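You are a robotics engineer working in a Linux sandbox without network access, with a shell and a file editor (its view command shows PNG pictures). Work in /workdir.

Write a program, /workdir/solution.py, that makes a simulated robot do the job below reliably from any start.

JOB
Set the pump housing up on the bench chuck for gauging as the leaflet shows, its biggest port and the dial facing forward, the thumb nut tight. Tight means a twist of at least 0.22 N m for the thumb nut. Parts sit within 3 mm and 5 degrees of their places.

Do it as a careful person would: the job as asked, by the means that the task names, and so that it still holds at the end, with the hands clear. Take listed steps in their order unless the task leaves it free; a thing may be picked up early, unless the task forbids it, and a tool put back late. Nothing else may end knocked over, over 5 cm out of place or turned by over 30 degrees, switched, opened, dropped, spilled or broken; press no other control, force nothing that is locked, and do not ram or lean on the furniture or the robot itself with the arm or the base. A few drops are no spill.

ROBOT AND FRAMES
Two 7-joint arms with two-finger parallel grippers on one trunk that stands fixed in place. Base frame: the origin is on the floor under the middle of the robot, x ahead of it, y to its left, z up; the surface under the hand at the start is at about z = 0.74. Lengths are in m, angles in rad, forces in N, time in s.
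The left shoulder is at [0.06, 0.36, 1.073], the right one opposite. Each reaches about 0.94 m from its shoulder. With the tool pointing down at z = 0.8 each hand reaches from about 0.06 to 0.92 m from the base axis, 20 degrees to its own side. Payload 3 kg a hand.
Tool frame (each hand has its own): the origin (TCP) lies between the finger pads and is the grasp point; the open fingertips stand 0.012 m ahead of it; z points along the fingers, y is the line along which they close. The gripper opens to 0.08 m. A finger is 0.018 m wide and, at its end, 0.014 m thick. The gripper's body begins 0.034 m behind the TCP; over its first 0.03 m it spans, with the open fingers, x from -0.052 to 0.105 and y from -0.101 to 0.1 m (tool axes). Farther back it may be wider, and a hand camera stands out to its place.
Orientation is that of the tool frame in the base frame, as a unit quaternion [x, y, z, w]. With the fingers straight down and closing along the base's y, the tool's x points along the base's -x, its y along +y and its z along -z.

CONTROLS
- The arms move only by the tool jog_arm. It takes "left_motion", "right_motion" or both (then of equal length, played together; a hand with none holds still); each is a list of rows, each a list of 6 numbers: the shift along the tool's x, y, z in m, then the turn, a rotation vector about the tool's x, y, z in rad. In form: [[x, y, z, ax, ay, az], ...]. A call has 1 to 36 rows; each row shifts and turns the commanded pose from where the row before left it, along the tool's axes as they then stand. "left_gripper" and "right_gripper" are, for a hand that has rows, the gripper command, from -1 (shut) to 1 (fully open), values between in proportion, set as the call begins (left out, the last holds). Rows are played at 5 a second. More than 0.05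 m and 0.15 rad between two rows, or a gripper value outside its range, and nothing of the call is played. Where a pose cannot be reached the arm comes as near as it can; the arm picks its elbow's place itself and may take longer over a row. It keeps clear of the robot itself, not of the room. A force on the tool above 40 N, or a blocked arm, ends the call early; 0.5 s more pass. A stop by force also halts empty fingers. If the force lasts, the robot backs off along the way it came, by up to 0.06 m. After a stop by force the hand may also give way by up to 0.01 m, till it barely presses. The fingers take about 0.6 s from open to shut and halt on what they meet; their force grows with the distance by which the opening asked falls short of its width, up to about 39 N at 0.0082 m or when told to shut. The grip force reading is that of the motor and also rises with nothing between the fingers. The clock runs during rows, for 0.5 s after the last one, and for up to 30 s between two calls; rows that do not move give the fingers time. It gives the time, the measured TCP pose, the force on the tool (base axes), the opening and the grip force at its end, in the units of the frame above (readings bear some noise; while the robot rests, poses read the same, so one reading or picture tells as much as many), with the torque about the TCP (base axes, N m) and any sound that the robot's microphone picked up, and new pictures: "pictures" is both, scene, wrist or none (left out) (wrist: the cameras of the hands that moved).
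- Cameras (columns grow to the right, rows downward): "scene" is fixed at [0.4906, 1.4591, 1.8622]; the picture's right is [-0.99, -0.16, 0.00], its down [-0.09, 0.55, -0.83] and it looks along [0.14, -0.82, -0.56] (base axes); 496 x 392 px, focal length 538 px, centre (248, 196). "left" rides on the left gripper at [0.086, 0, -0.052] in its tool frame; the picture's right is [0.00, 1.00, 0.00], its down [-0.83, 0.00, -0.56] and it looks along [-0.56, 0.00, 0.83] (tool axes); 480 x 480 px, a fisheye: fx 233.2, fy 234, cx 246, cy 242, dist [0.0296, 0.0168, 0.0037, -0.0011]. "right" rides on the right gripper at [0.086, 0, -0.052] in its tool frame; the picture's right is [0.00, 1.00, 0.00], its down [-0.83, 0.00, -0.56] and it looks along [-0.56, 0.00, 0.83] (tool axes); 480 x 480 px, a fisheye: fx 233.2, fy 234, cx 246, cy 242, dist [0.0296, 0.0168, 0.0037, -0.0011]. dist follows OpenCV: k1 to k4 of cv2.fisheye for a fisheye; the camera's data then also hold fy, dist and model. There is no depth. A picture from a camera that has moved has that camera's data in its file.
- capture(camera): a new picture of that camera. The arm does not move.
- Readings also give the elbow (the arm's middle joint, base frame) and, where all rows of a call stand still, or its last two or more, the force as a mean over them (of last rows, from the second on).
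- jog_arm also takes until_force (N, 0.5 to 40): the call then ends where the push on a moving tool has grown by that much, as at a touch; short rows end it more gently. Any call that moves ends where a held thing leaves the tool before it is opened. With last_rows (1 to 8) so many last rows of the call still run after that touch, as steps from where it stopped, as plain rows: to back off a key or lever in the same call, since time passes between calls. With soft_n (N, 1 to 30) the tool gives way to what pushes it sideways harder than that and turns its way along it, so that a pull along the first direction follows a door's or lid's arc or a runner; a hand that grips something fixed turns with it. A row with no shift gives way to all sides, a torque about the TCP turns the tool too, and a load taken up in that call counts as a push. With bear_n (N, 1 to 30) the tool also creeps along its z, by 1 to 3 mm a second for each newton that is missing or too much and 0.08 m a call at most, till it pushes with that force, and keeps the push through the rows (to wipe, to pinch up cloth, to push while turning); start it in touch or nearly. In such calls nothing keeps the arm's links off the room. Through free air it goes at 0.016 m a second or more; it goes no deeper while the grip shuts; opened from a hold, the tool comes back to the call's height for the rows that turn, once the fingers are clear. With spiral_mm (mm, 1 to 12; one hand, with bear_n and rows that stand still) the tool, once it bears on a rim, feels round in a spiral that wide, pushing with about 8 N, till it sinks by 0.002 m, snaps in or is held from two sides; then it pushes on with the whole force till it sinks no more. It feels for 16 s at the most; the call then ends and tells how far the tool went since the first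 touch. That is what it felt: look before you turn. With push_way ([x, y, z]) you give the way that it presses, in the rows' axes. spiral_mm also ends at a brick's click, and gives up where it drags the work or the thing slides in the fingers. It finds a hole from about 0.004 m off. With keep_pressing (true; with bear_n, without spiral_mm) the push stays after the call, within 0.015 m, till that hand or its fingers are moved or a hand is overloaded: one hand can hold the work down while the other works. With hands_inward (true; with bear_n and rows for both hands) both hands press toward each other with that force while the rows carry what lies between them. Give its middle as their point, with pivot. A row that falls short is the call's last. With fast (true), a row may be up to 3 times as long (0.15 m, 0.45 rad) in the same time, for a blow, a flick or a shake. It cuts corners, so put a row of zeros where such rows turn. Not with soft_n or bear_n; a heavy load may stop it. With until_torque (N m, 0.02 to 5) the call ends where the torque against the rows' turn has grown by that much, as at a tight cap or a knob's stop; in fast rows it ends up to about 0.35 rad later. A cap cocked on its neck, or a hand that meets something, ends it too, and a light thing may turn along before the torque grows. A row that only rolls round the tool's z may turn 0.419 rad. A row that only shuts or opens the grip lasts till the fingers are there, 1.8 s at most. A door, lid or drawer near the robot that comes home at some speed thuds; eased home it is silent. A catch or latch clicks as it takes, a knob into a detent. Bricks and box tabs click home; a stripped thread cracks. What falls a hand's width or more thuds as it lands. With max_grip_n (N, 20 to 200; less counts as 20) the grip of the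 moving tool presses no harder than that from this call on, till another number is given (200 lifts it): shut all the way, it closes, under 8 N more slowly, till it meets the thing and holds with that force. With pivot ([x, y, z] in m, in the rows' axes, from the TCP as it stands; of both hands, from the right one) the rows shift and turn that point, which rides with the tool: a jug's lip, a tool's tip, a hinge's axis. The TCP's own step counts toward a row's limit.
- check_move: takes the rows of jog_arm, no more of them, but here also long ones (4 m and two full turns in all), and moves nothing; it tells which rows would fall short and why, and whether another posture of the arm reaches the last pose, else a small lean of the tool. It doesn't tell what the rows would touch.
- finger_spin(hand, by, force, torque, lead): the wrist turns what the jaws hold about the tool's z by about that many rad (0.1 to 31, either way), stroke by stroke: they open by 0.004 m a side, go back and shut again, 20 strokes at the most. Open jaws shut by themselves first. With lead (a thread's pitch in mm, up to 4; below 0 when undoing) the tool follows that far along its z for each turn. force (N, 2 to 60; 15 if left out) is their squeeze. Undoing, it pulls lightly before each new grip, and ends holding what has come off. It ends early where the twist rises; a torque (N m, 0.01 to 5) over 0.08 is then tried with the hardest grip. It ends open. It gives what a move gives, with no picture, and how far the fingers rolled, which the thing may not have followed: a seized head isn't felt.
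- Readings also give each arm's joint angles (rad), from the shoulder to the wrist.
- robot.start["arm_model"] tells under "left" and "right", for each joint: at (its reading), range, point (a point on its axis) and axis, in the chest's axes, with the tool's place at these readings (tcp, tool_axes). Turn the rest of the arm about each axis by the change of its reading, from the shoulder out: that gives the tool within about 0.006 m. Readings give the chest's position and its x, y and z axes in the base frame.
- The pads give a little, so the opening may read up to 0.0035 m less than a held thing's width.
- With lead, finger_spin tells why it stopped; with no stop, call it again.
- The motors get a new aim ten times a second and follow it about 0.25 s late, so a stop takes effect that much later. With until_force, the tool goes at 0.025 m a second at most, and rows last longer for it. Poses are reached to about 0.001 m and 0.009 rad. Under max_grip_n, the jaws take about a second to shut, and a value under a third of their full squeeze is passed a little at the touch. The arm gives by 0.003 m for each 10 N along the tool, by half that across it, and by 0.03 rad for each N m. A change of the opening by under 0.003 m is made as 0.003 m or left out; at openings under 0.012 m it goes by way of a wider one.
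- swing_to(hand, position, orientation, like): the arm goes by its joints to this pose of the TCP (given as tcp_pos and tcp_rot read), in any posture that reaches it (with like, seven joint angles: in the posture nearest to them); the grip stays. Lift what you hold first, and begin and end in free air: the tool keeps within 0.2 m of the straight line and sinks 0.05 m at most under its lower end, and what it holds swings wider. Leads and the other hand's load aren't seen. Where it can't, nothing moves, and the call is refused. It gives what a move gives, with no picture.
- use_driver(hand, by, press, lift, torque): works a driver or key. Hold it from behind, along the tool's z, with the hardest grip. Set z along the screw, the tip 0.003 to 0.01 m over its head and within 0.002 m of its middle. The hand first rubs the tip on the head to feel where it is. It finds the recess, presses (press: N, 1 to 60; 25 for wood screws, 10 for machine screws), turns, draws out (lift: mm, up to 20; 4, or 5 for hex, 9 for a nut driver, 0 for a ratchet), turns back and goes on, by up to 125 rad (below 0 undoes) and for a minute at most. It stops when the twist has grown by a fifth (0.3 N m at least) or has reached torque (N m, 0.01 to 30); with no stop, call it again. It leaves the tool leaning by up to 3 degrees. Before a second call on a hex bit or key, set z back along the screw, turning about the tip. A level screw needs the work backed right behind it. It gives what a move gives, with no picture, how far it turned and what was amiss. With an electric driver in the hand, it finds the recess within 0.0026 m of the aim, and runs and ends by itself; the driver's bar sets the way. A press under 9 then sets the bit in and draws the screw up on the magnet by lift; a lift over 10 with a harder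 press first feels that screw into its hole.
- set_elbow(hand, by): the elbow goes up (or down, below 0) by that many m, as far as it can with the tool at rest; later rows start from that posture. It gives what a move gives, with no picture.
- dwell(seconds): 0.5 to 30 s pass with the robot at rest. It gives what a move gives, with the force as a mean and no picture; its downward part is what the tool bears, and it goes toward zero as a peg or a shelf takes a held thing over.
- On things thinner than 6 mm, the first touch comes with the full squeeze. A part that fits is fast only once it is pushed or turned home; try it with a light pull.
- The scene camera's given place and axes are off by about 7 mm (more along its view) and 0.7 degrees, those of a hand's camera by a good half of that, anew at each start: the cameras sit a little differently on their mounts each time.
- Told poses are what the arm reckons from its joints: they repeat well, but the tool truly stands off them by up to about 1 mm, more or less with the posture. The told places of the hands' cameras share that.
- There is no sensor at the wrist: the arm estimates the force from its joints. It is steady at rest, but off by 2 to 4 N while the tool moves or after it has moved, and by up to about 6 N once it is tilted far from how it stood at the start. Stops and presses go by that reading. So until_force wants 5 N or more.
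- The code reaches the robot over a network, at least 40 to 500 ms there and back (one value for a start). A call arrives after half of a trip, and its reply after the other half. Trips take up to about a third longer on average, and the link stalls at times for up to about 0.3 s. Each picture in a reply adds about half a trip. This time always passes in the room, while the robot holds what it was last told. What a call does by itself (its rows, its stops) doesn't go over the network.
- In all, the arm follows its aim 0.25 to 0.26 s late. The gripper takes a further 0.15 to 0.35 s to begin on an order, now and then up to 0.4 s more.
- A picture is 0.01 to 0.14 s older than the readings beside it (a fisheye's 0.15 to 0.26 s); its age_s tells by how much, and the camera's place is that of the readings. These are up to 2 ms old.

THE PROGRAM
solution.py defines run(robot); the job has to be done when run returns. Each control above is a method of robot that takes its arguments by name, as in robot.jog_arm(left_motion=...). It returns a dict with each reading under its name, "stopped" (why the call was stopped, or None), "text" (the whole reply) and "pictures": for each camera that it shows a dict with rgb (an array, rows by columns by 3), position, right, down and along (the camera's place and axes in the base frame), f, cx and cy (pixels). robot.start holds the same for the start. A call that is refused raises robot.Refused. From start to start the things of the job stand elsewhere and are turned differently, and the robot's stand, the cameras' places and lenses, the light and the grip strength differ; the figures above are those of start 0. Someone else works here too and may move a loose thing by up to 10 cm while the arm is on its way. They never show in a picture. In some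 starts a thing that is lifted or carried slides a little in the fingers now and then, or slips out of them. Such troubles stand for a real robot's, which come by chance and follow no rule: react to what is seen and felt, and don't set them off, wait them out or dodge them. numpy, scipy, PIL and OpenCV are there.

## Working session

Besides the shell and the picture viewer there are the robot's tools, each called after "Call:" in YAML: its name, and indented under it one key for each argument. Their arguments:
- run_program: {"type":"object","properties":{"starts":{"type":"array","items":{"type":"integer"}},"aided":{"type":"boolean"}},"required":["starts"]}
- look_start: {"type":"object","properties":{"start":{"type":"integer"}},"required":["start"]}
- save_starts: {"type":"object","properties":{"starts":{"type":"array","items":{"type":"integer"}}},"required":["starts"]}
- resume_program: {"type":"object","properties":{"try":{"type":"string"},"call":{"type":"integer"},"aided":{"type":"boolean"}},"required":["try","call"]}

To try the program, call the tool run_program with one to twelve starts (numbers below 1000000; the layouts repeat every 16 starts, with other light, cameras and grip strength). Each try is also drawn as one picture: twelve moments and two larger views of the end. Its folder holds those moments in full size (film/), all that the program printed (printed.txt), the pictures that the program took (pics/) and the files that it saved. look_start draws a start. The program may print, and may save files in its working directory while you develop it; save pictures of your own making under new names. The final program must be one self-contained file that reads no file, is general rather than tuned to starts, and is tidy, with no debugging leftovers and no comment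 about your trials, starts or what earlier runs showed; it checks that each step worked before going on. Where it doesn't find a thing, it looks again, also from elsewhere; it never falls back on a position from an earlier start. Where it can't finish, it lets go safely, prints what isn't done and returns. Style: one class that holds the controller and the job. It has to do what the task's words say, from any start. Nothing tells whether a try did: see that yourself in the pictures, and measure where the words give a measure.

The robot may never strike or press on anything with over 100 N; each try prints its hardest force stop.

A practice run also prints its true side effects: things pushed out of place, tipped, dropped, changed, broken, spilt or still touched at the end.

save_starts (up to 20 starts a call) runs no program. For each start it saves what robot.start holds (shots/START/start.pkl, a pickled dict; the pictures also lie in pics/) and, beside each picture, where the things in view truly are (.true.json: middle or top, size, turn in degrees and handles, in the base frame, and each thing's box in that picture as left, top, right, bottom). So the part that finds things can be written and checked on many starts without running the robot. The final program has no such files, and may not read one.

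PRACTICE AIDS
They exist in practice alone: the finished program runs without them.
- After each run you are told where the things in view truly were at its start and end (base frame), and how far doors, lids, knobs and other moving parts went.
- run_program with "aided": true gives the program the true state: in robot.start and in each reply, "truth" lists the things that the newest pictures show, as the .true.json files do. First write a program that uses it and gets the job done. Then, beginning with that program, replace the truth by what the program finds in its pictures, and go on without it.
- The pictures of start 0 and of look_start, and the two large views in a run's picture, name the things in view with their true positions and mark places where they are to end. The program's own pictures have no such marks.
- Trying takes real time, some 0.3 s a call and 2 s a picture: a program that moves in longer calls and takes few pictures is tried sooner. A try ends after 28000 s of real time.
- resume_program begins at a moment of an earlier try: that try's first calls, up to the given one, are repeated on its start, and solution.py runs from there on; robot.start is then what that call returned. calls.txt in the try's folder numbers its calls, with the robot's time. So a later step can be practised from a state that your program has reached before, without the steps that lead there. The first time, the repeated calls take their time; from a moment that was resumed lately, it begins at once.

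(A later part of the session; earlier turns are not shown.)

```bash
cd /workdir; sed -n 1,500p src/e_job.py
```

```text
# ---------------------------------------------------------------- the robot and its job

HANDS = ('left', 'right')
NAMES = dict(chuck='chuck', leaflet='leaflet', rest='gauge rest', jaw='top jaw', housing='pump housing',
             disc='setting disc', arm='gauge arm', nut='thumb nut', dial='dial gauge')
ORDER = ('jaw', 'jaw', 'jaw', 'housing', 'disc', 'arm', 'nut', 'dial')
CARRIER = dict(jaw='chuck', housing='chuck', disc='housing', arm='chuck', nut='chuck', dial='arm')
# How far, in mm, each part travels from first meeting its seat till it is home.
ENTRY = dict(jaw=10, housing=12, disc=54, arm=29, nut=15, dial=45)
# Expected errors, in mm and degrees: of a thing that stands flat, lies anyhow or is well known,
# and, in the tool's axes, of one that is held as it was gripped or has slid.
FLAT = (10, 10, 1, 0.3, 0.3, 10)
FREE = (6, 6, 6, 8, 8, 8)
KNOWN = (1.5, 1.5, 1.5, 0.5, 0.5, 0.5)
GRIPPED = (0.3, 0.5, 3, 1, 4, 1)
SLID = (4, 1, 4, 3, 8, 3)
# Likenesses: under the first a thing has gone, under the second it is not made out, over the third it is there.
GONE, ABSENT, PRESENT = 0.1, 0.3, 0.45
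NUT_TORQUES = (0.35, 0.35, 0.35, 0.35, 0.3, 0.27)
BENCH_HEIGHT = 0.74
OVER_PARTS = 0.145
TIPPING = 22 * DEGREE
STILL = [0.0] * 6


def require(condition, trouble):
    if not condition:
        raise RuntimeError(trouble)


class GaugingSetUp:
    """Drives the two arms, one at a time, through the steps of the leaflet."""

    def __init__(self, robot):
        self.robot = robot
        self.state = robot.start
        self.shoulder, self.roll_range = {}, {}
        for hand in HANDS:
            model = robot.start['arm_model'][hand]
            self.shoulder[hand] = np.add(robot.start['chest position'], model['point'][0])
            sense = np.sign(np.dot(model['axis'][6], model['tool_axes'][2]))
            self.roll_range[hand] = np.sort(sense * np.array(model['range'][6]))
        self.mount = dict.fromkeys(HANDS, MOUNT)
        self.bench_tone = {}
        self.datum = {}
        self.bench = BENCH_HEIGHT
        self.things = [SimpleNamespace(kind=kind, name=NAMES[kind], shape=SHAPES[kind], pose=None, found=False,
                                       fallen=False, seated=False)
                       for kind in ('chuck', 'leaflet', 'housing', 'disc', 'arm', 'dial', 'rest',
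                                    'jaw', 'jaw', 'jaw', 'nut')]
        self.outline = None
        self.views = []
        self.shunned = []
        self.slack = 0.0
        self.hand = 'left'
        self.load = None
        self.hold = None
        self.nut_tight = False

    # ------------------------------------------------------------ the scene as known

    def every(self, kind):
        return [thing for thing in self.things if thing.kind == kind]

    def the(self, kind):
        return self.every(kind)[0]

    def covers(self, *but):
        return [(thing.shape, thing.pose) for thing in self.things
                if thing.found and not any(thing is other for other in but)]

    def inland(self, places):
        """How far places lie inside the edge of the bench."""
        return -(places[..., :2] @ self.outline[:, :2].T + self.outline[:, 2]).max(-1)

    def room(self, points, obstacles):
        """How far the points are from the bench and from the obstacles."""
        least = points[:, 2].min() - self.bench
        for shape, pose in obstacles:
            local = transform(inverse(pose), points)
            near = local[np.linalg.norm(local - shape.centre, axis=1) < shape.radius + 0.04]
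            if len(near):
                least = min(least, distance_to(shape, near).min())
        return least

    def seats(self, kind):
        """The poses at which a part of this kind may end."""
        chuck = self.the('chuck').pose
        if kind == 'jaw':
            seats = [chuck @ level(*polar(JAW_SEAT, slot, CHUCK_TOP) * MM, slot + 180) for slot in SLOTS]
            return [seat for seat in seats
                    if not any(jaw.seated and gap(jaw.pose, seat)[0] < 0.01 for jaw in self.every('jaw'))]
        if kind == 'housing':
            return [chuck @ level(0, 0, (CHUCK_TOP + JAW_TOP) * MM)]
        if kind == 'disc':
            return lookalikes(kind, self.the('housing').pose @ level(0, 0, HOUSING_FLOOR * MM))
        if kind == 'arm':
            return [chuck @ level(0, POST_Y * MM, POST_SHOULDER * MM, 90)]
        if kind == 'nut':
            return lookalikes(kind, chuck @ level(0, POST_Y * MM, (POST_SHOULDER + ARM_TOP) * MM))
        hole = transform(self.the('arm').pose, np.array([ARM_REACH, 0, ARM_TOP + DIAL_OVER_SEAT]) * MM)
        return [frame(hole, chuck[:3, :3])]

    def misfit(self, thing, seats):
        """The nearest seat, the part's offset from it in mm, and its angle to it in degrees."""
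        seat = min(seats, key=lambda seat: np.dot(gap(seat, thing.pose), (1, 0.01)))
        tilt = np.linalg.norm(swing(seat[:3, 2], thing.pose[:3, 2]))
        angle = tilt if thing.kind in ROUND else gap(seat, thing.pose)[1]
        return seat, (thing.pose - seat)[:3, 3] / MM, angle / DEGREE

    def next_kind(self):
        return next((kind for kind in ORDER if not all(thing.seated for thing in self.every(kind))), None)

    def judge(self, thing):
        """Notes whether a part whose turn has come sits on its seat."""
        if thing.kind == self.next_kind():
            seat, offset, angle = self.misfit(thing, self.seats(thing.kind))
            thing.seated = (np.linalg.norm(offset) < 3.5 and angle < (2.5 if thing.kind in ('housing', 'dial') else 6)
                            and (thing.kind != 'nut' or self.nut_tight))
            log('  judge', thing.kind, thing.seated, off(thing.pose, seat), versus(self, thing.kind, thing.pose))  # DEV
            if thing.seated:
                thing.pose = seat

    def on_thread(self, thing):
        if thing.kind != 'nut':
            return False
        _, offset, angle = self.misfit(thing, self.seats('nut'))
        return np.linalg.norm(offset[:2]) < 3 and abs(offset[2]) < NUT_THREAD + 2 and angle < 6

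    def lies_flat(self, thing):
        tipping = (settled(thing.kind, thing.pose, self.bench) - thing.pose)[2]
        return np.linalg.norm(tipping[:3]) < 0.03 and abs(tipping[3]) < 0.003

    def plausible(self, thing, pose):
        """Whether a part could be at a pose: over the bench, not inside anything and not seen through."""
        chuck = self.the('chuck')
        skin = transform(pose, thing.shape.skin)
        core = (skin + skin.mean(0)) / 2
        inside = sum((distance_to(shape, transform(inverse(other), core)) < 0).mean()
                     for shape, other in self.covers(thing))
        return (self.inland(skin.mean(0)) > -0.03 and inside < 0.3
                and self.room(skin, [(chuck.shape, chuck.pose)]) > -0.008
                and not any(shows_through(view, thing.shape, pose, chuck, self.covers(thing, chuck))
                            for view in self.views[-3:]))

    def lose(self, thing, fallen):
        log('  LOST', thing.kind, 'fallen', fallen)  # DEV
        thing.found = False
        thing.fallen = thing.fallen or fallen
        self.views = [] if fallen else self.views[-1:]

    # ------------------------------------------------------------ what the arms can reach

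    def posture(self, hand, tool):
        """How the arm stands, elbow up, for a tool pose, and how much reach and roll it has left."""
        upper, lower, along = 0.3266, 0.3928, tool[:3, 2]
        flange = tool[:3, 3] - 0.207 * along
        forearm = unit(flange - self.shoulder[hand])
        for _ in range(3):
            outward = unit(forearm - along * (forearm @ along))
            wrist = flange - 0.088 * outward
            span = np.linalg.norm(wrist - self.shoulder[hand])
            toward = (wrist - self.shoulder[hand]) / span
            bend = 0.21 + np.arccos(min(1, (span ** 2 + lower ** 2 - upper ** 2) / (2 * span * lower)))
            forearm = toward * np.cos(bend) + unit(toward * toward[2] - Z) * np.sin(bend)
        low, high = self.roll_range[hand]
        middle = (low + high) / 2
        roll = (np.arctan2(outward @ tool[:3, 1], -outward @ tool[:3, 0]) - middle + np.pi) % (2 * np.pi) - np.pi
        return SimpleNamespace(wrist=wrist, forearm=forearm, toward=toward, roll=roll + middle,
                               spare_reach=upper + lower - span, spare_roll=(high - low) / 2 - abs(roll),
                               bend=np.arccos(np.clip(forearm @ along, -1, 1)),
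                               upturn=unit(np.cross(forearm, along)) @ unit(np.cross(forearm, Z)))

    def strain(self, hand, tool):
        """What a pose costs for being near the arm's limits, or like one that went wrong."""
        posture = self.posture(hand, tool)
        if posture.spare_reach < 0.008 or posture.spare_roll < 0.04 or posture.bend < 0.15:
            return np.inf
        failures = sum(hand == other and np.max(np.divide(gap(tool, pose), (0.08, 0.3))) < 1
                       for other, pose in self.shunned)
        return (max(0, 0.03 - posture.spare_reach) * 30 + max(0, 0.3 - posture.spare_roll) * 2
                + max(0, 0.5 - posture.bend) * 2 + max(0, posture.upturn + 0.2) * 2 + 0.5 * failures)

    def hand_room(self, hand, tool, obstacles):
        posture = self.posture(hand, tool)
        forearm = posture.wrist - np.outer(np.arange(5) * 0.04, posture.forearm)
        arm_room = min((distance_to(shape, transform(inverse(pose), forearm)).min() for shape, pose in obstacles),
                       default=1)
        return min(self.room(transform(tool, HAND_POINTS), obstacles), arm_room - 0.075)

    def finger_room(self, tool, opening, obstacles):
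        return self.room(transform(tool, finger_shape(round(opening)).skin), obstacles)

    def leeway(self, tool):
        """How far the hand, with what it holds, is from everything else at a pose."""
        obstacles = self.covers(self.load)
        least = min(self.hand_room(self.hand, tool, obstacles), self.finger_room(tool, self.opening(), obstacles))
        if self.load:
            least = min(least, self.room(transform(tool @ self.hold.grip, self.load.shape.skin), obstacles))
        return least

    def drawn_in(self, tool):
        """The pose, moved toward the shoulder if the arm would fall short of it."""
        posture = self.posture(self.hand, tool)
        return shifted(tool, -1.1 * max(0, 0.008 - posture.spare_reach) * unit(posture.toward * (1, 1, 0)))

    def stride(self, start, end, step):
        """Poses from start to end that roll the way round which the wrist allows."""
        tilt = swing(start[:3, 2], end[:3, 2])
        roll = turn_vector((turn(tilt) @ start[:3, :3]).T @ end[:3, :3])[2]
        if abs(roll) > 0.35:
            allowed = self.posture(self.hand, end).roll - self.posture(self.hand, start).roll
            roll += 2 * np.pi * round((allowed - roll) / (2 * np.pi))
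        shift = end[:3, 3] - start[:3, 3]
        angle = np.hypot(np.linalg.norm(tilt), roll)
        count = int(max(np.linalg.norm(shift) / step, angle / min(0.13, 5 * step))) + 1
        return [frame(start[:3, 3] + share * shift, turn(share * tilt) @ start[:3, :3] @ turn(share * roll * Z))
                for share in np.arange(1, count + 1) / count]

    def route(self, goal):
        """A clear way to a pose, or None. A load is carried low and raised only where it has to be."""
        start, low = self.tool(), []
        rise = (goal - start)[2, 3]
        if self.load and rise > 0.04:
            along_bench = map(self.drawn_in, self.stride(start, shifted(goal, Z * -rise), 0.025))
            low = list(takewhile(lambda pose: self.leeway(pose) > 0.018, along_bench))
        for count in range(len(low), -1, -1):
            onward = self.crossing([start, *low][count], goal)
            if onward:
                return low[:count] + onward
        return None

    def crossing(self, start, goal):
        """The lowest clear way up, over and down, or None. An empty hand crosses above all loose parts."""
        ends = [(self.leeway(end), end) for end in (start, goal)]
        low, top = sorted((start[2, 3], goal[2, 3]))
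        floor = 0 if self.load or np.linalg.norm((goal - start)[:2, 3]) < 0.03 else self.bench + OVER_PARTS

        def margin(pose):
            return min(0.015, *(room - 0.001 + 0.2 * np.linalg.norm((pose - end)[:2, 3]) + 0.02 * gap(pose, end)[1]
                                for room, end in ends))

        heights = list(max(top, floor) + np.arange(0, 0.36, 0.02))
        for height in [None] * int(low > floor - 0.005) + heights:
            corners = [start, goal]
            if height is not None:
                corners[1:1] = [self.drawn_in(shifted(pose, Z * (height - pose[2, 3]))) for pose in corners]
            poses = []
            for before, after in zip(corners, corners[1:]):
                step = 0.015 if after is goal and height is not None else 0.025
                leg = [self.drawn_in(pose) for pose in self.stride(before, after, step)]
                poses += leg + leg[-1:]
            if all(self.leeway(pose) >= margin(pose) for pose in poses):
                return poses
        return None

    # ------------------------------------------------------------ moving

    def tool(self, hand=None):
        hand = hand or self.hand
        return frame(self.state[hand + '_tcp_pos'], Rotation.from_quat(self.state[hand + '_tcp_rot']).as_matrix())

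    def opening(self, hand=None):
        return self.state[(hand or self.hand) + '_width'] / MM

    def note(self, reply):
        """Takes in a reply, and with it where a held part is or that it is gone."""
        self.state = reply
        if reply['stopped'] and 'as much as was asked' not in reply['stopped']: log('   stopped:', reply['stopped'][:100])  # DEV
        thing = self.load
        if thing:
            thing.pose = self.tool() @ self.hold.grip
            if self.opening() < 0.5 * self.hold.width or reply[self.hand + '_grip_force'] < 3:
                self.load = None
                self.lose(thing, fallen=True)
                self.state = self.robot.dwell(seconds=2)
                raise RuntimeError(f'the {thing.name} slipped out of the fingers')

    def jog(self, rows, opening=None, **options):
        """Plays rows; tells whether nothing stopped the arm."""
        if opening is not None:
            options[self.hand + '_gripper'] = float(np.clip(opening / 40 - 1, -1, 1))
        for first in range(0, len(rows), 36):
            self.note(self.robot.jog_arm(**{self.hand + '_motion': rows[first:first + 36]}, **options))
            if self.state['stopped']:
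                break
        return not self.state['stopped']

    def follow(self, poses, **options):
        steps = [inverse(before) @ after for before, after in zip([self.tool()] + poses, poses)]
        return self.jog([[*map(float, step[:3, 3]), *map(float, turn_vector(step))] for step in steps], **options)

    def glide(self, goal, **options):
        """Moves slowly and straight to a pose."""
        return self.follow(self.stride(self.tool(), goal, 0.012), **options)

    def set_opening(self, opening):
        if abs(opening - self.opening()) > 2:
            self.jog([STILL] * 4, opening)

    def travel(self, goal):
        """Goes to a pose by a clear way; tells whether the hand got there."""
        poses = self.route(goal)
        if poses is not None and self.follow(poses):
            distance, angle = gap(self.tool(), goal)
            if distance < 0.006 and angle < 0.04:
                return True
        log('   travel failed', poses is not None, show(goal, True), show(self.tool(), True), self.state[self.hand + '_joint angles'])  # DEV
        self.shunned.append((self.hand, goal))
        return False

    def wound_up(self):
        """Whether the shoulder or the forearm has drifted into a twisted posture."""
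        angles = self.state[self.hand + '_joint angles']
        return max(abs(angles[0]), abs(angles[2])) > 0.9 or abs(angles[4]) > 2.3

    def park(self):
        """Takes the hand out of the other's way, and the arm back to an easy posture."""
        side = np.sign(self.shoulder[self.hand][1])
        home = frame((0.48, side * 0.4, self.bench + 0.36), axes_along(-Z, Y))
        if (gap(self.tool(), home)[0] > 0.01 and not self.travel(home)) or self.wound_up():
            self.glide(shifted(self.tool(), Z * max(0, home[2, 3] - self.tool()[2, 3])), until_force=15)
            self.note(self.robot.swing_to(hand=self.hand, position=home[:3, 3].tolist(), orientation=[0, 1, 0, 0],
                                          like=list(self.robot.start[self.hand + '_joint angles'])))
            log('   SWUNG', self.hand, self.state[self.hand + '_joint angles'])  # DEV

    def use(self, hand):
        if hand != self.hand or self.wound_up():
            self.park()
            self.hand = hand
        self.the('chuck').pose = self.datum.get(hand, self.the('chuck').pose)

    def hand_for(self, place):
        """The hand on whose side of the chuck a place lies; near the middle, the one at work."""
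        across = place[1] - self.the('chuck').pose[1, 3]
        return self.hand if abs(across) < 0.1 else HANDS[int(across < 0)]

    # ------------------------------------------------------------ looking

    def view_of(self, hand, picture):
        return make_view(picture, self.tool(hand), self.opening(hand), self.mount[hand], self.bench_tone.get(hand))

    def look(self):
        view = self.view_of(self.hand, self.robot.capture(camera=self.hand)['pictures'][self.hand])
        self.views = self.views[-15:] + [view]
        note_view(self, self.hand, view)  # DEV
        return view

    def look_at(self, target, distance, heading, lean):
        """A picture of a place, or None. The camera stands in the direction heading from the fingers,
        counted from the robot round the hand's own side; the tool leans to look more steeply."""
        self.use(self.hand)
        side = np.sign(self.shoulder[self.hand][1])
        rotation = turn(Z * -side * heading * DEGREE) @ axes_along(-Z, Y) @ turn(Y * lean * DEGREE)
        camera = rotation @ self.mount[self.hand][:3]
        self.set_opening(80)
        for extra in np.arange(0, 0.2, 0.02):
            tool = frame(target - camera[:, 2] * (distance + extra) - camera[:, 3], rotation)
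            tool = shifted(self.drawn_in(self.drawn_in(shifted(tool, X * 0.02))), X * -0.02)
            if (tool[2, 3] > self.bench + OVER_PARTS and self.strain(self.hand, tool) < np.inf
                    and self.leeway(tool) > 0.02):
                return self.look() if self.travel(tool) else None
        return None

    def weigh(self, thing, pose, spread):
        """Fits a pose to the latest pictures that show it best and scores it by the two likeliest.
        A pose flat on the bench is preferred to a tilted one that is hardly likelier."""
        shape, covers = thing.shape, self.covers(thing)
        views = sorted(self.views[::-1], key=lambda view: -exposure(view, shape, pose, covers))[:3]

        def lead(guess, spread):
            pose = fit(views, shape, guess, spread, covers, ROUGH + FINE)
            scores = [likeness(view, shape, fit([view], shape, pose, KNOWN, covers), covers) for view in views]
            second, best = sorted([0, 0] + scores)[-2:]
            return SimpleNamespace(pose=pose, best=best, score=np.sqrt(best * second))

        found = lead(pose, spread)
        if thing.kind == 'dial' and abs(found.pose[2, 0]) > 0.9:
            found = lead(turned_to_stem(views, found.pose, covers), spread)
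        flat = settled(thing.kind, found.pose, self.bench)
        if spread == FREE and abs(flat - found.pose)[2, 3] < 0.012:
            on_bench = lead(flat, FLAT)
            if on_bench.best + on_bench.score > found.best + found.score - 0.08:
                return on_bench
        return found

    def suggest(self, thing, view, around, within):
        """Scored poses of a thing in a picture: standing on the bench or, after a fall, lying
        anyhow on the bench or on the chuck."""
        chuck = self.the('chuck').pose
        decks = [(0, around, within)]
        if thing.fallen and np.linalg.norm((around - chuck[:3, 3])[:2]) < within + 0.1:
            top = CHUCK_TOP + (JAW_TOP + HOUSING_TOP) * self.the('housing').seated
            decks += [(PLATE_TOP, transform(chuck, Y * -0.02), 0.13), (top, chuck[:3, 3], 0.06)]
        found = []
        for height, centre, reach in decks:
            stances = []
            for up in UPS[thing.kind][:None if thing.fallen else 1]:
                turns = [0] if thing.kind in ROUND and abs(up[2]) == 1 else range(0, 360, 6)
                stances += lying(thing.kind, up, self.bench + height * MM, turns)
            found += search(view, thing.shape, stances, centre, reach, self.covers(thing),
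                            FREE if thing.fallen else FLAT)
        return found + self.hunches(thing, view)

    def hunches(self, thing, view):
        """Scored poses of a fallen part that has only dropped straight down, or onto its seat."""
        if not thing.fallen or thing.pose is None:
            return []
        guesses = [shifted(thing.pose, Z * -drop * MM) for drop in range(0, 100, 10)]
        if thing.kind == self.next_kind():
            seat = self.misfit(thing, self.seats(thing.kind))[0]
            guesses += [shifted(seat, Z * rise * MM) for rise in range(0, ENTRY[thing.kind] + 1, 8)]
        covers = self.covers(thing)
        poses = [fit([view], thing.shape, guess, FREE, covers, ROUGH + FINE) for guess in guesses]
        return [(likeness(view, thing.shape, pose, covers), pose) for pose in poses]

    def best_lead(self, thing, suggestions):
        """The suggested pose that the latest pictures together bear out best, or None."""
        leads = [self.weigh(thing, pose, FREE if thing.fallen else FLAT)
                 for _, pose in distinct(thing.shape, suggestions, 5)]
        if thing.kind in GRASPS:
            leads = [lead for lead in leads if self.plausible(thing, lead.pose)]
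        log('   leads', thing.kind, ' '.join('%.2f/%.2f' % (lead.score, lead.best) for lead in leads))  # DEV
        return max(leads, key=lambda lead: lead.score + 0.5 * lead.best, default=None)

    def accept(self, thing, lead):
        if lead and lead.score > PRESENT:
            thing.pose, thing.found = lead.pose, True
            log('  found', thing.kind, round(lead.score, 2), show(lead.pose), versus(self, thing.kind, lead.pose))  # DEV
            self.judge(thing)
        return thing.found

    def review(self, view, but=None):
        """Follows the loose things near the hand, and notes those that are no longer there."""
        for thing in self.things[1:]:
            if thing.found and not thing.seated and thing is not but and thing is not self.load:
                covers = self.covers(thing)
                near = np.linalg.norm((thing.pose - view.tool)[:2, 3]) < 0.2 + thing.shape.radius
                if near and exposure(view, thing.shape, thing.pose, covers) > 0.6:
                    pose = fit([view], thing.shape, thing.pose, FLAT if self.lies_flat(thing) else KNOWN,
                               covers, ROUGH + FINE)
                    score = likeness(view, thing.shape, pose, covers)
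                    note_fit(view, thing, score)  # DEV
                    if max(score, likeness(view, thing.shape, thing.pose, covers)) < GONE:
                        self.lose(thing, fallen=False)
                    elif score > PRESENT and gap(pose, thing.pose)[0] > 0.004:
                        thing.pose = pose

    def locate(self, thing):
        """Looks from place to place till two pictures agree on where a thing is."""
        chuck = self.the('chuck').pose[:3, 3]
        last = None if thing.pose is None else transform(thing.pose, thing.shape.centre)
        tour = [(chuck + (x, y, 0), heading) for x, y, heading in (
            (-0.12, 0, 0), (-0.04, 0.22, -70), (-0.04, 0.4, 70), (-0.04, -0.22, -70), (-0.04, -0.4, 70),
            (0.1, 0, 160), (-0.1, 0.55, 0), (-0.1, -0.55, 0))]
        if last is not None:
            tour = [(last, 70), (last, -80)] + sorted(tour, key=lambda stop: np.linalg.norm(stop[0] - last))
        for thing.fallen in sorted({thing.fallen, True}) if thing.kind in GRASPS else [False]:
            for place, heading in tour if thing.kind in GRASPS else tour[:2]:
                self.use(self.hand_for(place))
                view = self.look_at(place, 0.3, heading, 20)
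                if view is None:
                    continue
                self.review(view)
                lead = self.best_lead(thing, self.suggest(thing, view, place, 0.35))
                if lead and lead.best > ABSENT:
                    centre = transform(lead.pose, thing.shape.centre)
                    self.use(self.hand_for(centre))
                    for turned in (-90, 30) if thing.fallen or lead.score < PRESENT else ():
                        view = self.look_at(centre, 0.16 + thing.shape.radius, (heading + turned + 130) % 260 - 130, 5)
                        near = self.suggest(thing, view, centre, 0.05) if view else []
                        lead = self.best_lead(thing, near + [(1, lead.pose)]) or lead
                        if lead.best < PRESENT or lead.score > PRESENT + 0.15:
                            break
                if self.accept(thing, lead):
                    return True
        return False

    def locate_missing(self):
        for thing in self.things:
            if not thing.found and (thing.kind in GRASPS or thing.pose is not None) and not self.locate(thing):
                thing.pose = None

    # ------------------------------------------------------------ getting to know the bench

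    def learn_bench_tone(self):
        area = np.stack(np.meshgrid(np.linspace(0.55, 0.9, 40), np.linspace(-0.45, 0.45, 60), self.bench), -1)
        for hand in HANDS:
            view = self.view_of(hand, self.robot.start['pictures'][hand])
            pixels = project(view, transform(inverse(view.camera), area.reshape(-1, 3)))
            columns, rows = pixels[in_picture(view, pixels)].astype(int).T
            self.bench_tone[hand] = np.median(tones(view.image)[rows, columns], 0)

    def find_fixtures(self, views):
        """Finds the chuck and the leaflet roughly, before the cameras are calibrated."""
        for kind, turns, ahead, spread in (('chuck', range(0, 360, 6), 0.75, (10, 10, 8, 1, 1, 10)),
                                           ('leaflet', range(-48, 49, 4), 1.05, FLAT)):
            thing = self.the(kind)
            shape, covers = thing.shape, self.covers(thing)
            found = [entry for view in views for entry in
```

```bash
cd /workdir; sed -n 500,970p src/e_job.py
```

```text
            found = [entry for view in views for entry in
                     search(view, shape, lying(kind, Z, self.bench, turns), X * ahead, 0.45, covers, spread)]
            agreed = [(np.mean([likeness(view, shape, fit([view], shape, pose, FREE, covers, ROUGH + FINE), covers)
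                                for view in views] + [score]), pose) for score, pose in distinct(shape, found, 5)]
            score, thing.pose = max(agreed, key=lambda entry: entry[0], default=(0, None))
            thing.found = score > PRESENT
            log(kind, score, show(thing.pose))  # DEV

    def calibrate(self):
        """Finds the camera's true mount and the chuck's pose from views of it from several sides."""
        chuck = self.the('chuck')
        target = transform(chuck.pose, Z * CHUCK_TOP * MM)
        views = [self.look_at(target, 0.2, heading, lean)
                 for heading, lean in ((-60, 15), (0, -15), (50, 20), (100, -15), (150, 25), (190, 0))]
        views = [view for view in views if view]
        if len(views) < 3:
            return False
        covers = self.covers(chuck)
        seen = [inverse(view.camera) @ fit([view], chuck.shape, chuck.pose, (10, 10, 10, 1, 1, 1), covers,
                                           ((14, 5),) + ROUGH + FINE) for view in views]

        def arrange(numbers):
            return [view.tool @ MOUNT @ twist(numbers[:6]) for view in views], chuck.pose @ twist(numbers[6:])

        def disagreement(numbers):
            cameras, pose = arrange(numbers)
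            errors = [inverse(pose) @ camera @ sighting for camera, sighting in zip(cameras, seen)]
            misses = [np.r_[error[:3, 3], 0.1 * turn_vector(error)] for error in errors]
            return np.concatenate(misses + [0.02 * numbers]) / MM

        rough = least_squares(disagreement, np.zeros(12), loss='soft_l1').x
        numbers = rough + adjust(views, chuck.shape, lambda step: arrange(rough + step),
                                 np.repeat((0.003, 0.01) * 2, 3), covers, FINE)
        pose = arrange(numbers)[1]
        score = np.median([likeness(view, chuck.shape, pose, covers) for view in views])
        log('calibrated', self.hand, len(views), numbers[:6] * 1e3, show(pose), score)  # DEV
        if score > 0.6:
            self.mount[self.hand] = MOUNT @ twist(numbers[:6])
            chuck.pose = self.datum[self.hand] = pose
            self.bench = pose[2, 3]
        return score > 0.6

    def get_bearings(self):
        """Finds the chuck, calibrates both cameras on it and looks over the bench for the parts."""
        self.learn_bench_tone()
        views = [self.view_of(hand, self.robot.start['pictures'][hand]) for hand in HANDS]
        self.find_fixtures(views)
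        surveys, overviews = [], []
        for hand in HANDS[::-1]:
            self.use(hand)
            side = np.sign(self.shoulder[hand][1])
            for x, y in ((0.6, 0.1), (0.68, 0.25), (0.52, 0), (0.66, 0)):
                if self.the('chuck').found and self.calibrate():
                    break
                self.views = []
                self.travel(frame((x, side * y, self.bench + 0.38), axes_along(-Z, Y)))
                self.find_fixtures([self.look()])
            require(hand in self.datum, 'the chuck was not found')
            place = self.the('chuck').pose[:3, 3] + (-0.04, side * 0.24, 0)
            self.look_at(place, 0.3, 70, 20)
            survey = self.views[-7:]
            surveys += survey
            overviews += [(survey[-1], place), (survey[1], self.the('chuck').pose[:3, 3])]
        self.outline = bench_outline(surveys, self.bench)
        for thing in self.things[1:]:
            found = [(1, thing.pose)] if thing.found else [
                entry for view, place in overviews for entry in self.suggest(thing, view, place, 0.32)]
            thing.found = False
            self.accept(thing, self.best_lead(thing, found))
        self.locate_missing()

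    # ------------------------------------------------------------ choosing how to hold a part

    def pose_cost(self, hand, thing, grasp, pose, rise, limit=np.inf, slack=0.0):
        """What it costs to have the part in this grasp at a pose and to raise it from there."""
        tool = pose @ grasp.pose
        cost = 1.5 * (1 + tool[2, 2])
        if cost >= limit or tool[2, 2] > -0.15:
            return np.inf
        raised = shifted(tool, Z * rise * MM)
        cost += self.strain(hand, tool) + self.strain(hand, raised)
        if cost >= limit:
            return np.inf
        obstacles, slack = self.covers(thing), slack + self.slack
        backed = tool @ frame(Z * -0.025)
        if any(self.finger_room(at, grasp.opening, obstacles) < 0.0015 - slack for at in (tool, backed)):
            return np.inf
        body = min(self.hand_room(hand, at, obstacles) for at in (tool, backed, raised))
        return np.inf if body < 0.004 - slack else cost + max(0, 0.018 - body) * 60

    def plan(self, things, grasps, goals, rise):
        """The best hand, part and grasp that serve both where the part lies and at a goal, or None."""
        hulls = np.array([grasp.hull for grasp in grasps])
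        aims = np.array([grasp.pose[:3, 2] for grasp in grasps])

        def from_above(pose):
            return ((hulls @ pose[2, :3]).min(1) + pose[2, 3] > self.bench - self.slack) & (aims @ pose[2, :3] < -0.15)

        suited = np.array([from_above(goal) for goal in goals])
        options = []
        for thing, hand in product(things, HANDS):
            crossing = max(0, np.sign(self.shoulder[hand][1]) * (self.the('chuck').pose - thing.pose)[1, 3])
            for start in lookalikes(thing.kind, thing.pose):
                for index in np.flatnonzero(from_above(start) & suited.any(0)):
                    grasp = grasps[index]
                    eye = unit(grasp.pose[:3, :3] @ MOUNT[:3, 3])
                    cost = grasp.cost + 0.8 * (1 - eye[2]) + 0.2 * (hand != self.hand) + 4 * crossing
                    options.append(SimpleNamespace(hand=hand, thing=thing, start=start, grasp=grasp, cost=cost,
                                                   least=cost + 1.5 * (1 + aims[index] @ start[2, :3]),
                                                   goals=list(compress(goals, suited[:, index]))))
        best, lowest = None, np.inf
        for option in sorted(options, key=lambda option: option.least):
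            if option.least >= lowest:
                break
            holding = option.hand, option.thing, option.grasp
            first = option.cost + self.pose_cost(*holding, option.start, 30, lowest - option.cost)
            for goal in option.goals if first < lowest else ():
                cost = first + self.pose_cost(*holding, goal, rise, lowest - first)
                if cost < lowest:
                    option.cost, option.goal = cost, goal
                    best, lowest = option, cost
        return best

    def layings(self, thing):
        """Lists of poses in which to lay a part aside, those nearest to upright first."""
        grid = self.the('chuck').pose[:2, 3] + np.mgrid[-0.28:0.11:0.04, -0.48:0.49:0.04].reshape(2, -1).T
        others = [transform(pose, shape.skin)[:, :2] for shape, pose in self.covers(thing)]
        clear = np.minimum(self.inland(grid), [min(np.linalg.norm(points - spot, axis=1).min() for points in others)
                                               for spot in grid])
        merit = np.minimum(clear, 0.13) - 0.1 * np.linalg.norm(grid - thing.pose[:2, 3], axis=1)
        spots = []
        for index in np.argsort(-merit):
            apart = all(np.linalg.norm(grid[index] - spot) > 0.07 for spot in spots)
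            if apart and clear[index] > thing.shape.radius + 0.01 and merit[index] > merit.max() - 0.035:
                spots.append(grid[index])
        groups = {}
        for up in UPS[thing.kind]:
            if thing.kind == 'dial' and up[2] == 1:
                places = [rest.pose[:2, 3] for rest in self.every('rest') if rest.found]
            else:
                places = spots[:3]
            way = swing(unit(up), thing.pose[2, :3])
            as_now = np.linalg.norm(way) < 0.45
            for short in (0, TIPPING) if tips_home(thing.kind, up) and not as_now else (0,):
                groups.setdefault((-round(up[2]), as_now, short), []).extend(
                    shifted(pose, (*place, 0)) for place in places
                    for pose in lying(thing.kind, turn(unit(way) * short) @ up, self.bench, range(0, 360, 30)))
        return [groups[rank] for rank in sorted(groups) if groups[rank]]

    def fitting(self, things):
        kind = things[0].kind
        return self.plan(things, GRASPS[kind], self.seats(kind), ENTRY[kind] + 10)

    def way_on(self, thing):
        """A plan that takes the part to its seat or else nearer to upright, or None."""
        rightings = (self.plan([thing], ALL_GRASPS[thing.kind], goals, 20) for goals in self.layings(thing)
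                     if uprightness(goals[0]) > uprightness(thing.pose))
        return self.fitting([thing]) or next(filter(None, rightings), None)

    def detour(self, thing, goals):
        """A plan to lay a part aside so that there is a way on or that it is at least righted, or None."""
        start, plans = thing.pose, []
        for _ in range(8):
            plan = goals and self.plan([thing], ALL_GRASPS[thing.kind], goals, 20)
            if not plan:
                break
            thing.pose = settled(thing.kind, plan.goal, self.bench)
            onward = self.way_on(thing)
            thing.pose = start
            if onward or uprightness(plan.goal) > uprightness(start):
                plan.cost += onward.cost if onward else 10
                plans.append(plan)
            if onward and onward.cost < 1.2 + len(plans):
                break
            goals = [goal for goal in goals if gap(goal, plan.goal)[1] > 0.1]
        return min(plans, key=lambda plan: plan.cost, default=None)

    def choose(self, kind):
        """A plan for a part of this kind, and whether it leads straight to the seat."""
        things = [thing for thing in self.every(kind) if not thing.seated and thing.found]
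        require(things, f'a {NAMES[kind]} was not found')
        plan = self.fitting(things)
        if plan:
            return plan, True
        for thing in things:
            for goals in self.layings(thing):
                plan = self.detour(thing, goals)
                if plan:
                    return plan, False
        self.slack = min(0.003, self.slack + 0.001)
        for thing in things:
            self.lose(thing, fallen=False)
        raise RuntimeError(f'the fingers cannot get at the {NAMES[kind]}')

    def best_goal(self, goals, rise):
        """The goal that best suits the part as it is now held, or None."""
        grasp = SimpleNamespace(pose=inverse(self.hold.grip), opening=self.hold.opening)
        costs = [self.pose_cost(self.hand, self.load, grasp, goal, rise, slack=0.002)
                 + 0.1 * gap(goal, self.load.pose)[1] for goal in goals]
        return goals[np.argmin(costs)] if min(costs) < np.inf else None

    # ------------------------------------------------------------ handling a part

    def grip(self, plan):
        """Comes down to a part, checking on the way that it is still there, and closes on it."""
        thing, grasp = plan.thing, plan.grasp
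        self.use(plan.hand)
        self.set_opening(grasp.opening)
        self.views = self.views[-2:]
        planned = thing.pose = plan.start
        before = self.drawn_in(planned @ grasp.pose @ frame(Z * -0.045))
        above = self.drawn_in(shifted(before, Z * max(0, self.bench + OVER_PARTS - before[2, 3])))
        for stop in [above, before][int(gap(above, before)[0] < 0.02):]:
            require(self.travel(stop), f'the hand did not get to the {thing.name}')
            view = self.look()
            covers = self.covers(thing)
            if self.lies_flat(thing):
                thing.pose = fit([view], thing.shape, thing.pose, FLAT, covers, ROUGH + FINE)
            else:
                thing.pose = fit(self.views, thing.shape, thing.pose, FREE, covers, ROUGH + FINE)
            score = likeness(view, thing.shape, fit([view], thing.shape, thing.pose, KNOWN, covers), covers)
            note_fit(view, thing, score)  # DEV
            log(' approach', round(score, 2), show(thing.pose), versus(self, thing.kind, thing.pose))  # DEV
            if score < ABSENT:
                self.lose(thing, fallen=False)
            known = sum(other.found for other in self.things)
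            self.review(view, thing)
            require(thing.found and gap(thing.pose, planned)[0] < 0.008
                    and known == sum(other.found for other in self.things), 'something has been moved')
        goal = thing.pose @ grasp.pose
        self.glide(goal @ frame(Z * -0.025), until_force=8) and self.glide(goal, until_force=8)
        if gap(self.tool(), goal)[0] < 0.003:
            self.set_opening(0)
            log(' gripped', self.opening(), self.state[self.hand + '_grip_force'], off(self.tool(), goal))  # DEV
            if abs(self.opening() - grasp.width) < 4.5:
                grip = inverse(self.tool()) @ thing.pose
                self.load = thing
                self.hold = SimpleNamespace(grip=grip, settled=grip, width=self.opening(), opening=grasp.opening,
                                            likeness=score)
                return
        self.shunned.append((self.hand, goal))
        self.back_off(grasp.opening)
        raise RuntimeError(f'the fingers did not close on the {thing.name}')

    def back_off(self, opening):
        self.load = None
        self.views = []
        self.set_opening(opening)
        self.glide(self.drawn_in(self.tool() @ frame(Z * -0.045)))

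    def check_load(self, view):
        """Finds how the part now sits in the fingers; tells whether it could be made out."""
        thing, hold = self.load, self.hold
        covers = self.covers(thing)
        if exposure(view, thing.shape, thing.pose, covers) < 0.5 * exposure(view, thing.shape, thing.pose, []):
            return False

        def trial(grip, spread):
            pose = fit([view], thing.shape, view.tool @ grip, spread, covers, ROUGH + FINE, view.tool)
            return likeness(view, thing.shape, pose, covers), inverse(view.tool) @ pose

        score, grip = trial(hold.settled, GRIPPED)
        down = -view.tool[2, :3]
        for enough, shifts, tips in (
                (np.inf, [0 * X], [0]),
                (0.85 * hold.likeness, [-4 * down, 4 * down, 10 * down, -7 * X, 7 * X], range(-20, 21, 10)),
                (PRESENT, [0 * X, 8 * down, 16 * down, -14 * X, 14 * X], range(-105, 106, 15))):
            if score < enough:
                slides = [frame(shift * MM, turn(Y * tip * DEGREE)) for shift in shifts for tip in tips]
                other = max((trial(slide @ hold.settled, SLID) for slide in slides), key=lambda entry: entry[0])
                if other[0] > score + 0.06 + 0.4 * min(0.3, gap(other[1], hold.settled)[1]):
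                    log('   slid', round(score, 2), '->', round(other[0], 2), off(other[1], hold.settled))  # DEV
                    score, grip = other
        if score > ABSENT:
            if np.max(np.divide(gap(grip, hold.settled), (0.003, 0.05))) > 1:
                hold.settled = grip
            hold.grip = grip
            thing.pose = view.tool @ grip
        note_fit(view, thing, score)  # DEV
        log('  held', round(score, 2), off(grip, hold.settled), self.opening())  # DEV
        return score > ABSENT

    def lift(self):
        """Raises the part till it hangs free; a heavy one may swing down in the fingers."""
        thing = self.load
        rise = 55 if thing.kind in ('dial', 'disc') and self.leeway(self.tool()) < -0.003 else 25
        for _ in range(4):
            require(self.glide(shifted(self.tool(), Z * rise * MM)), f'the {thing.name} did not come free')
            view = self.look()
            self.review(view)
            self.check_load(view)
            if self.room(transform(thing.pose, thing.shape.skin), []) > 0.01:
                break

    def line_up(self, goals, carrier, rise):
        """Brings the held part just over the best goal, as a picture shows the two; gives that
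        goal, or None if the part is not held in a way that suits any."""
        thing = self.load
        planned = carrier and carrier.pose
        goal = self.best_goal(goals, rise + 8)
        if goal is None or not self.travel(shifted(goal, Z * (rise + 8) * MM) @ inverse(self.hold.grip)):
            return None
        for _ in range(5):
            view = self.look()
            if not self.check_load(view):
                return None if carrier else goal
            if self.best_goal([goal], rise) is None:
                return goal if carrier is None and gap(thing.pose, goal)[1] < 0.7 else None
            aim = goal
            if carrier:
                sighted = fit([view], carrier.shape, planned, KNOWN[:5] + (0.5 if carrier.kind == 'chuck' else 2,),
                              self.covers(carrier))
                score = likeness(view, carrier.shape, sighted, self.covers(carrier))
                log('    base', carrier.kind, round(score, 2), off(sighted, planned))  # DEV
                if score > ABSENT:
                    aim = frame(transform(sighted @ inverse(planned), goal[:3, 3]), goal[:3, :3])
            hover = shifted(aim, Z * rise * MM)
            distance, angle = gap(thing.pose, hover)
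            log('  hover', off(thing.pose, hover))  # DEV
            if distance > 0.012 or angle > 0.1:
                self.travel(hover @ inverse(self.hold.grip))
            elif distance > 0.0006 or angle > 0.01:
                self.glide(hover @ inverse(self.hold.grip))
            if distance < 0.002 and angle < 0.025:
                break
        return aim

    def insert(self, goals, carrier):
        """Lines the held part up with a seat and presses it home; tells whether it went."""
        thing = self.load
        short = NUT_THREAD * (thing.kind == 'nut')
        for attempt in range(4):
            seat = self.line_up(goals, carrier, ENTRY[thing.kind] + 4)
            if seat is None:
                continue
            self.glide(shifted(seat, Z * (short - 3) * MM) @ inverse(self.hold.grip), until_force=8)
            log('  down', off(thing.pose, seat), self.state[self.hand + '_ft_force'])  # DEV
            down = (-self.tool()[2, :3]).tolist()
            for feeling in ({}, dict(spiral_mm=4 + attempt), {}):
                self.jog([STILL] * 6, bear_n=10, push_way=down, **feeling)
                log('  press', feeling, off(thing.pose, seat), self.state[self.hand + '_ft_force'])  # DEV
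                if not feeling and (thing.pose - seat)[2, 3] / MM < short + 3.5:
                    return True
            self.glide(shifted(self.tool(), Z * ((seat - thing.pose)[2, 3] + (ENTRY[thing.kind] + 8) * MM)))
        return False

    def tighten(self):
        """Spins the nut down till the wrist, centred over it, feels the twist that makes it tight."""
        nut = self.load
        self.load = None
        nut.pose = self.misfit(nut, self.seats('nut'))[0]
        for torque in NUT_TORQUES:
            self.note(self.robot.finger_spin(hand=self.hand, by=31, force=20, torque=torque, lead=1.25))
            log('  spin', self.state['fingers rolled'], self.state[self.hand + '_tcp_pos'], self.state['t'])  # DEV
            self.nut_tight = 'rose to the torque' in (self.state['stopped'] or '')
            drift = (self.tool() - nut.pose)[:3, 3] * (1, 1, 0)
            if np.linalg.norm(drift) > 0.004:
                self.glide(shifted(self.tool(), -drift), until_force=8)
            elif self.state['stopped']:
                break

    def release(self, thing):
        """Lets go, backs off and sees where the part has come to rest."""
        self.back_off(max(self.hold.opening, self.opening()))
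        self.look()
        expected = thing.pose
        for heading in (None, -40, 50):
            if heading:
                self.look_at(transform(expected, thing.shape.centre), 0.15 + thing.shape.radius, heading, 5)
            lead = self.weigh(thing, expected, FREE)
            log('  released', round(lead.best, 2), round(lead.score, 2), show(lead.pose))  # DEV
            if lead.best > PRESENT:
                thing.pose = lead.pose
                self.judge(thing)
            if thing.seated:
                return
        if lead.score < PRESENT + 0.1:
            self.lose(thing, fallen=True)

    def set_aside(self, *planned):
        """Puts the held part down in a free place: as planned, or as upright as the grasp allows."""
        thing = self.load
        for goals in [[goal] for goal in planned] + self.layings(thing):
            if thing.kind == 'dial' and goals[0][2, 2] > 0.9:
                if self.best_goal(goals, ENTRY['dial']) is not None and self.insert(goals, self.the('rest')):
                    break
            elif self.line_up(goals, None, thing.shape.radius / 2 / MM) is not None:
                break
        self.put_down()
        if self.room(transform(thing.pose, thing.shape.skin), []) < 0.005:
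            thing.pose = settled(thing.kind, thing.pose, self.bench)
        self.release(thing)

    def put_down(self):
        """Lowers the held part till something bears it."""
        self.glide(shifted(self.tool(), Z * (self.bench - self.tool()[2, 3])), until_force=7)

    def handle(self, kind):
        """One attempt to fit a part of this kind."""
        plan, direct = self.choose(kind)
        thing = plan.thing
        log('PLAN', kind, plan.hand, direct, round(plan.cost, 2), 'pick', show(thing.pose @ plan.grasp.pose, True), 'place', show(plan.goal @ plan.grasp.pose, True), 't', self.state['t'])  # DEV
        self.grip(plan)
        if not self.on_thread(thing):
            self.lift()
            if not direct:
                return self.set_aside(plan.goal)
            if not self.insert(self.seats(kind), self.the(CARRIER[kind])):
                return self.set_aside()
        if kind == 'nut':
            self.tighten()
        return self.release(thing)

    # ------------------------------------------------------------ the job

    def fit_parts(self):
        """Fits the parts in the leaflet's order, starting a step anew whenever it goes wrong."""
        attempts = dict.fromkeys(ORDER, 0)
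        while True:
            kind = self.next_kind()
            try:
                if self.load:
                    self.set_aside()
                self.locate_missing()
                kind = self.next_kind()
                if kind is None:
                    return
                self.handle(kind)
            except (RuntimeError, self.robot.Refused) as trouble:
                print(f'Setback: {trouble}.')
                log('SETBACK', trouble, 't', self.state['t'])  # DEV
            attempts[kind] += 4 if any(thing.pose is None for thing in self.every(kind)) else 1
            require(attempts[kind] < 10 + 3 * ORDER.count(kind), f'the {NAMES[kind]} could not be fitted')

    def inspect(self):
        """Looks at the finished set-up from two sides and names what is out of place."""
        self.views = []
        for heading in (-35, 45):
            self.look_at(self.the('housing').pose[:3, 3] + Z * 0.1, 0.22, heading, -15)
        for kind in ORDER[3:]:
            thing = self.the(kind)
            lead = self.weigh(thing, thing.pose, KNOWN[:3] + (1, 1, 3))
            if lead.score > ABSENT:
                thing.pose = lead.pose
                _, offset, angle = self.misfit(thing, self.seats(kind))
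                log('inspect', kind, round(lead.score, 2), offset, round(angle, 1))  # DEV
                thing.seated = np.linalg.norm(offset) < 3 and angle < 5

    def stand_clear(self):
        if self.load:
            self.put_down()
            self.back_off(self.hold.opening)
        self.park()

    def work(self):
        for steps in ((self.get_bearings, self.fit_parts, self.inspect), (self.stand_clear,)):
            try:
                for step in steps:
                    step()
            except (RuntimeError, self.robot.Refused) as trouble:
                print(f'Stopped: {trouble}.')
        undone = [thing.name for thing in self.things if thing.kind in ORDER and not thing.seated]
        print('Not in place: ' + ', '.join(undone) + '.' if undone else 'The set-up is complete.')


def run(robot):
    GaugingSetUp(robot).work()
```

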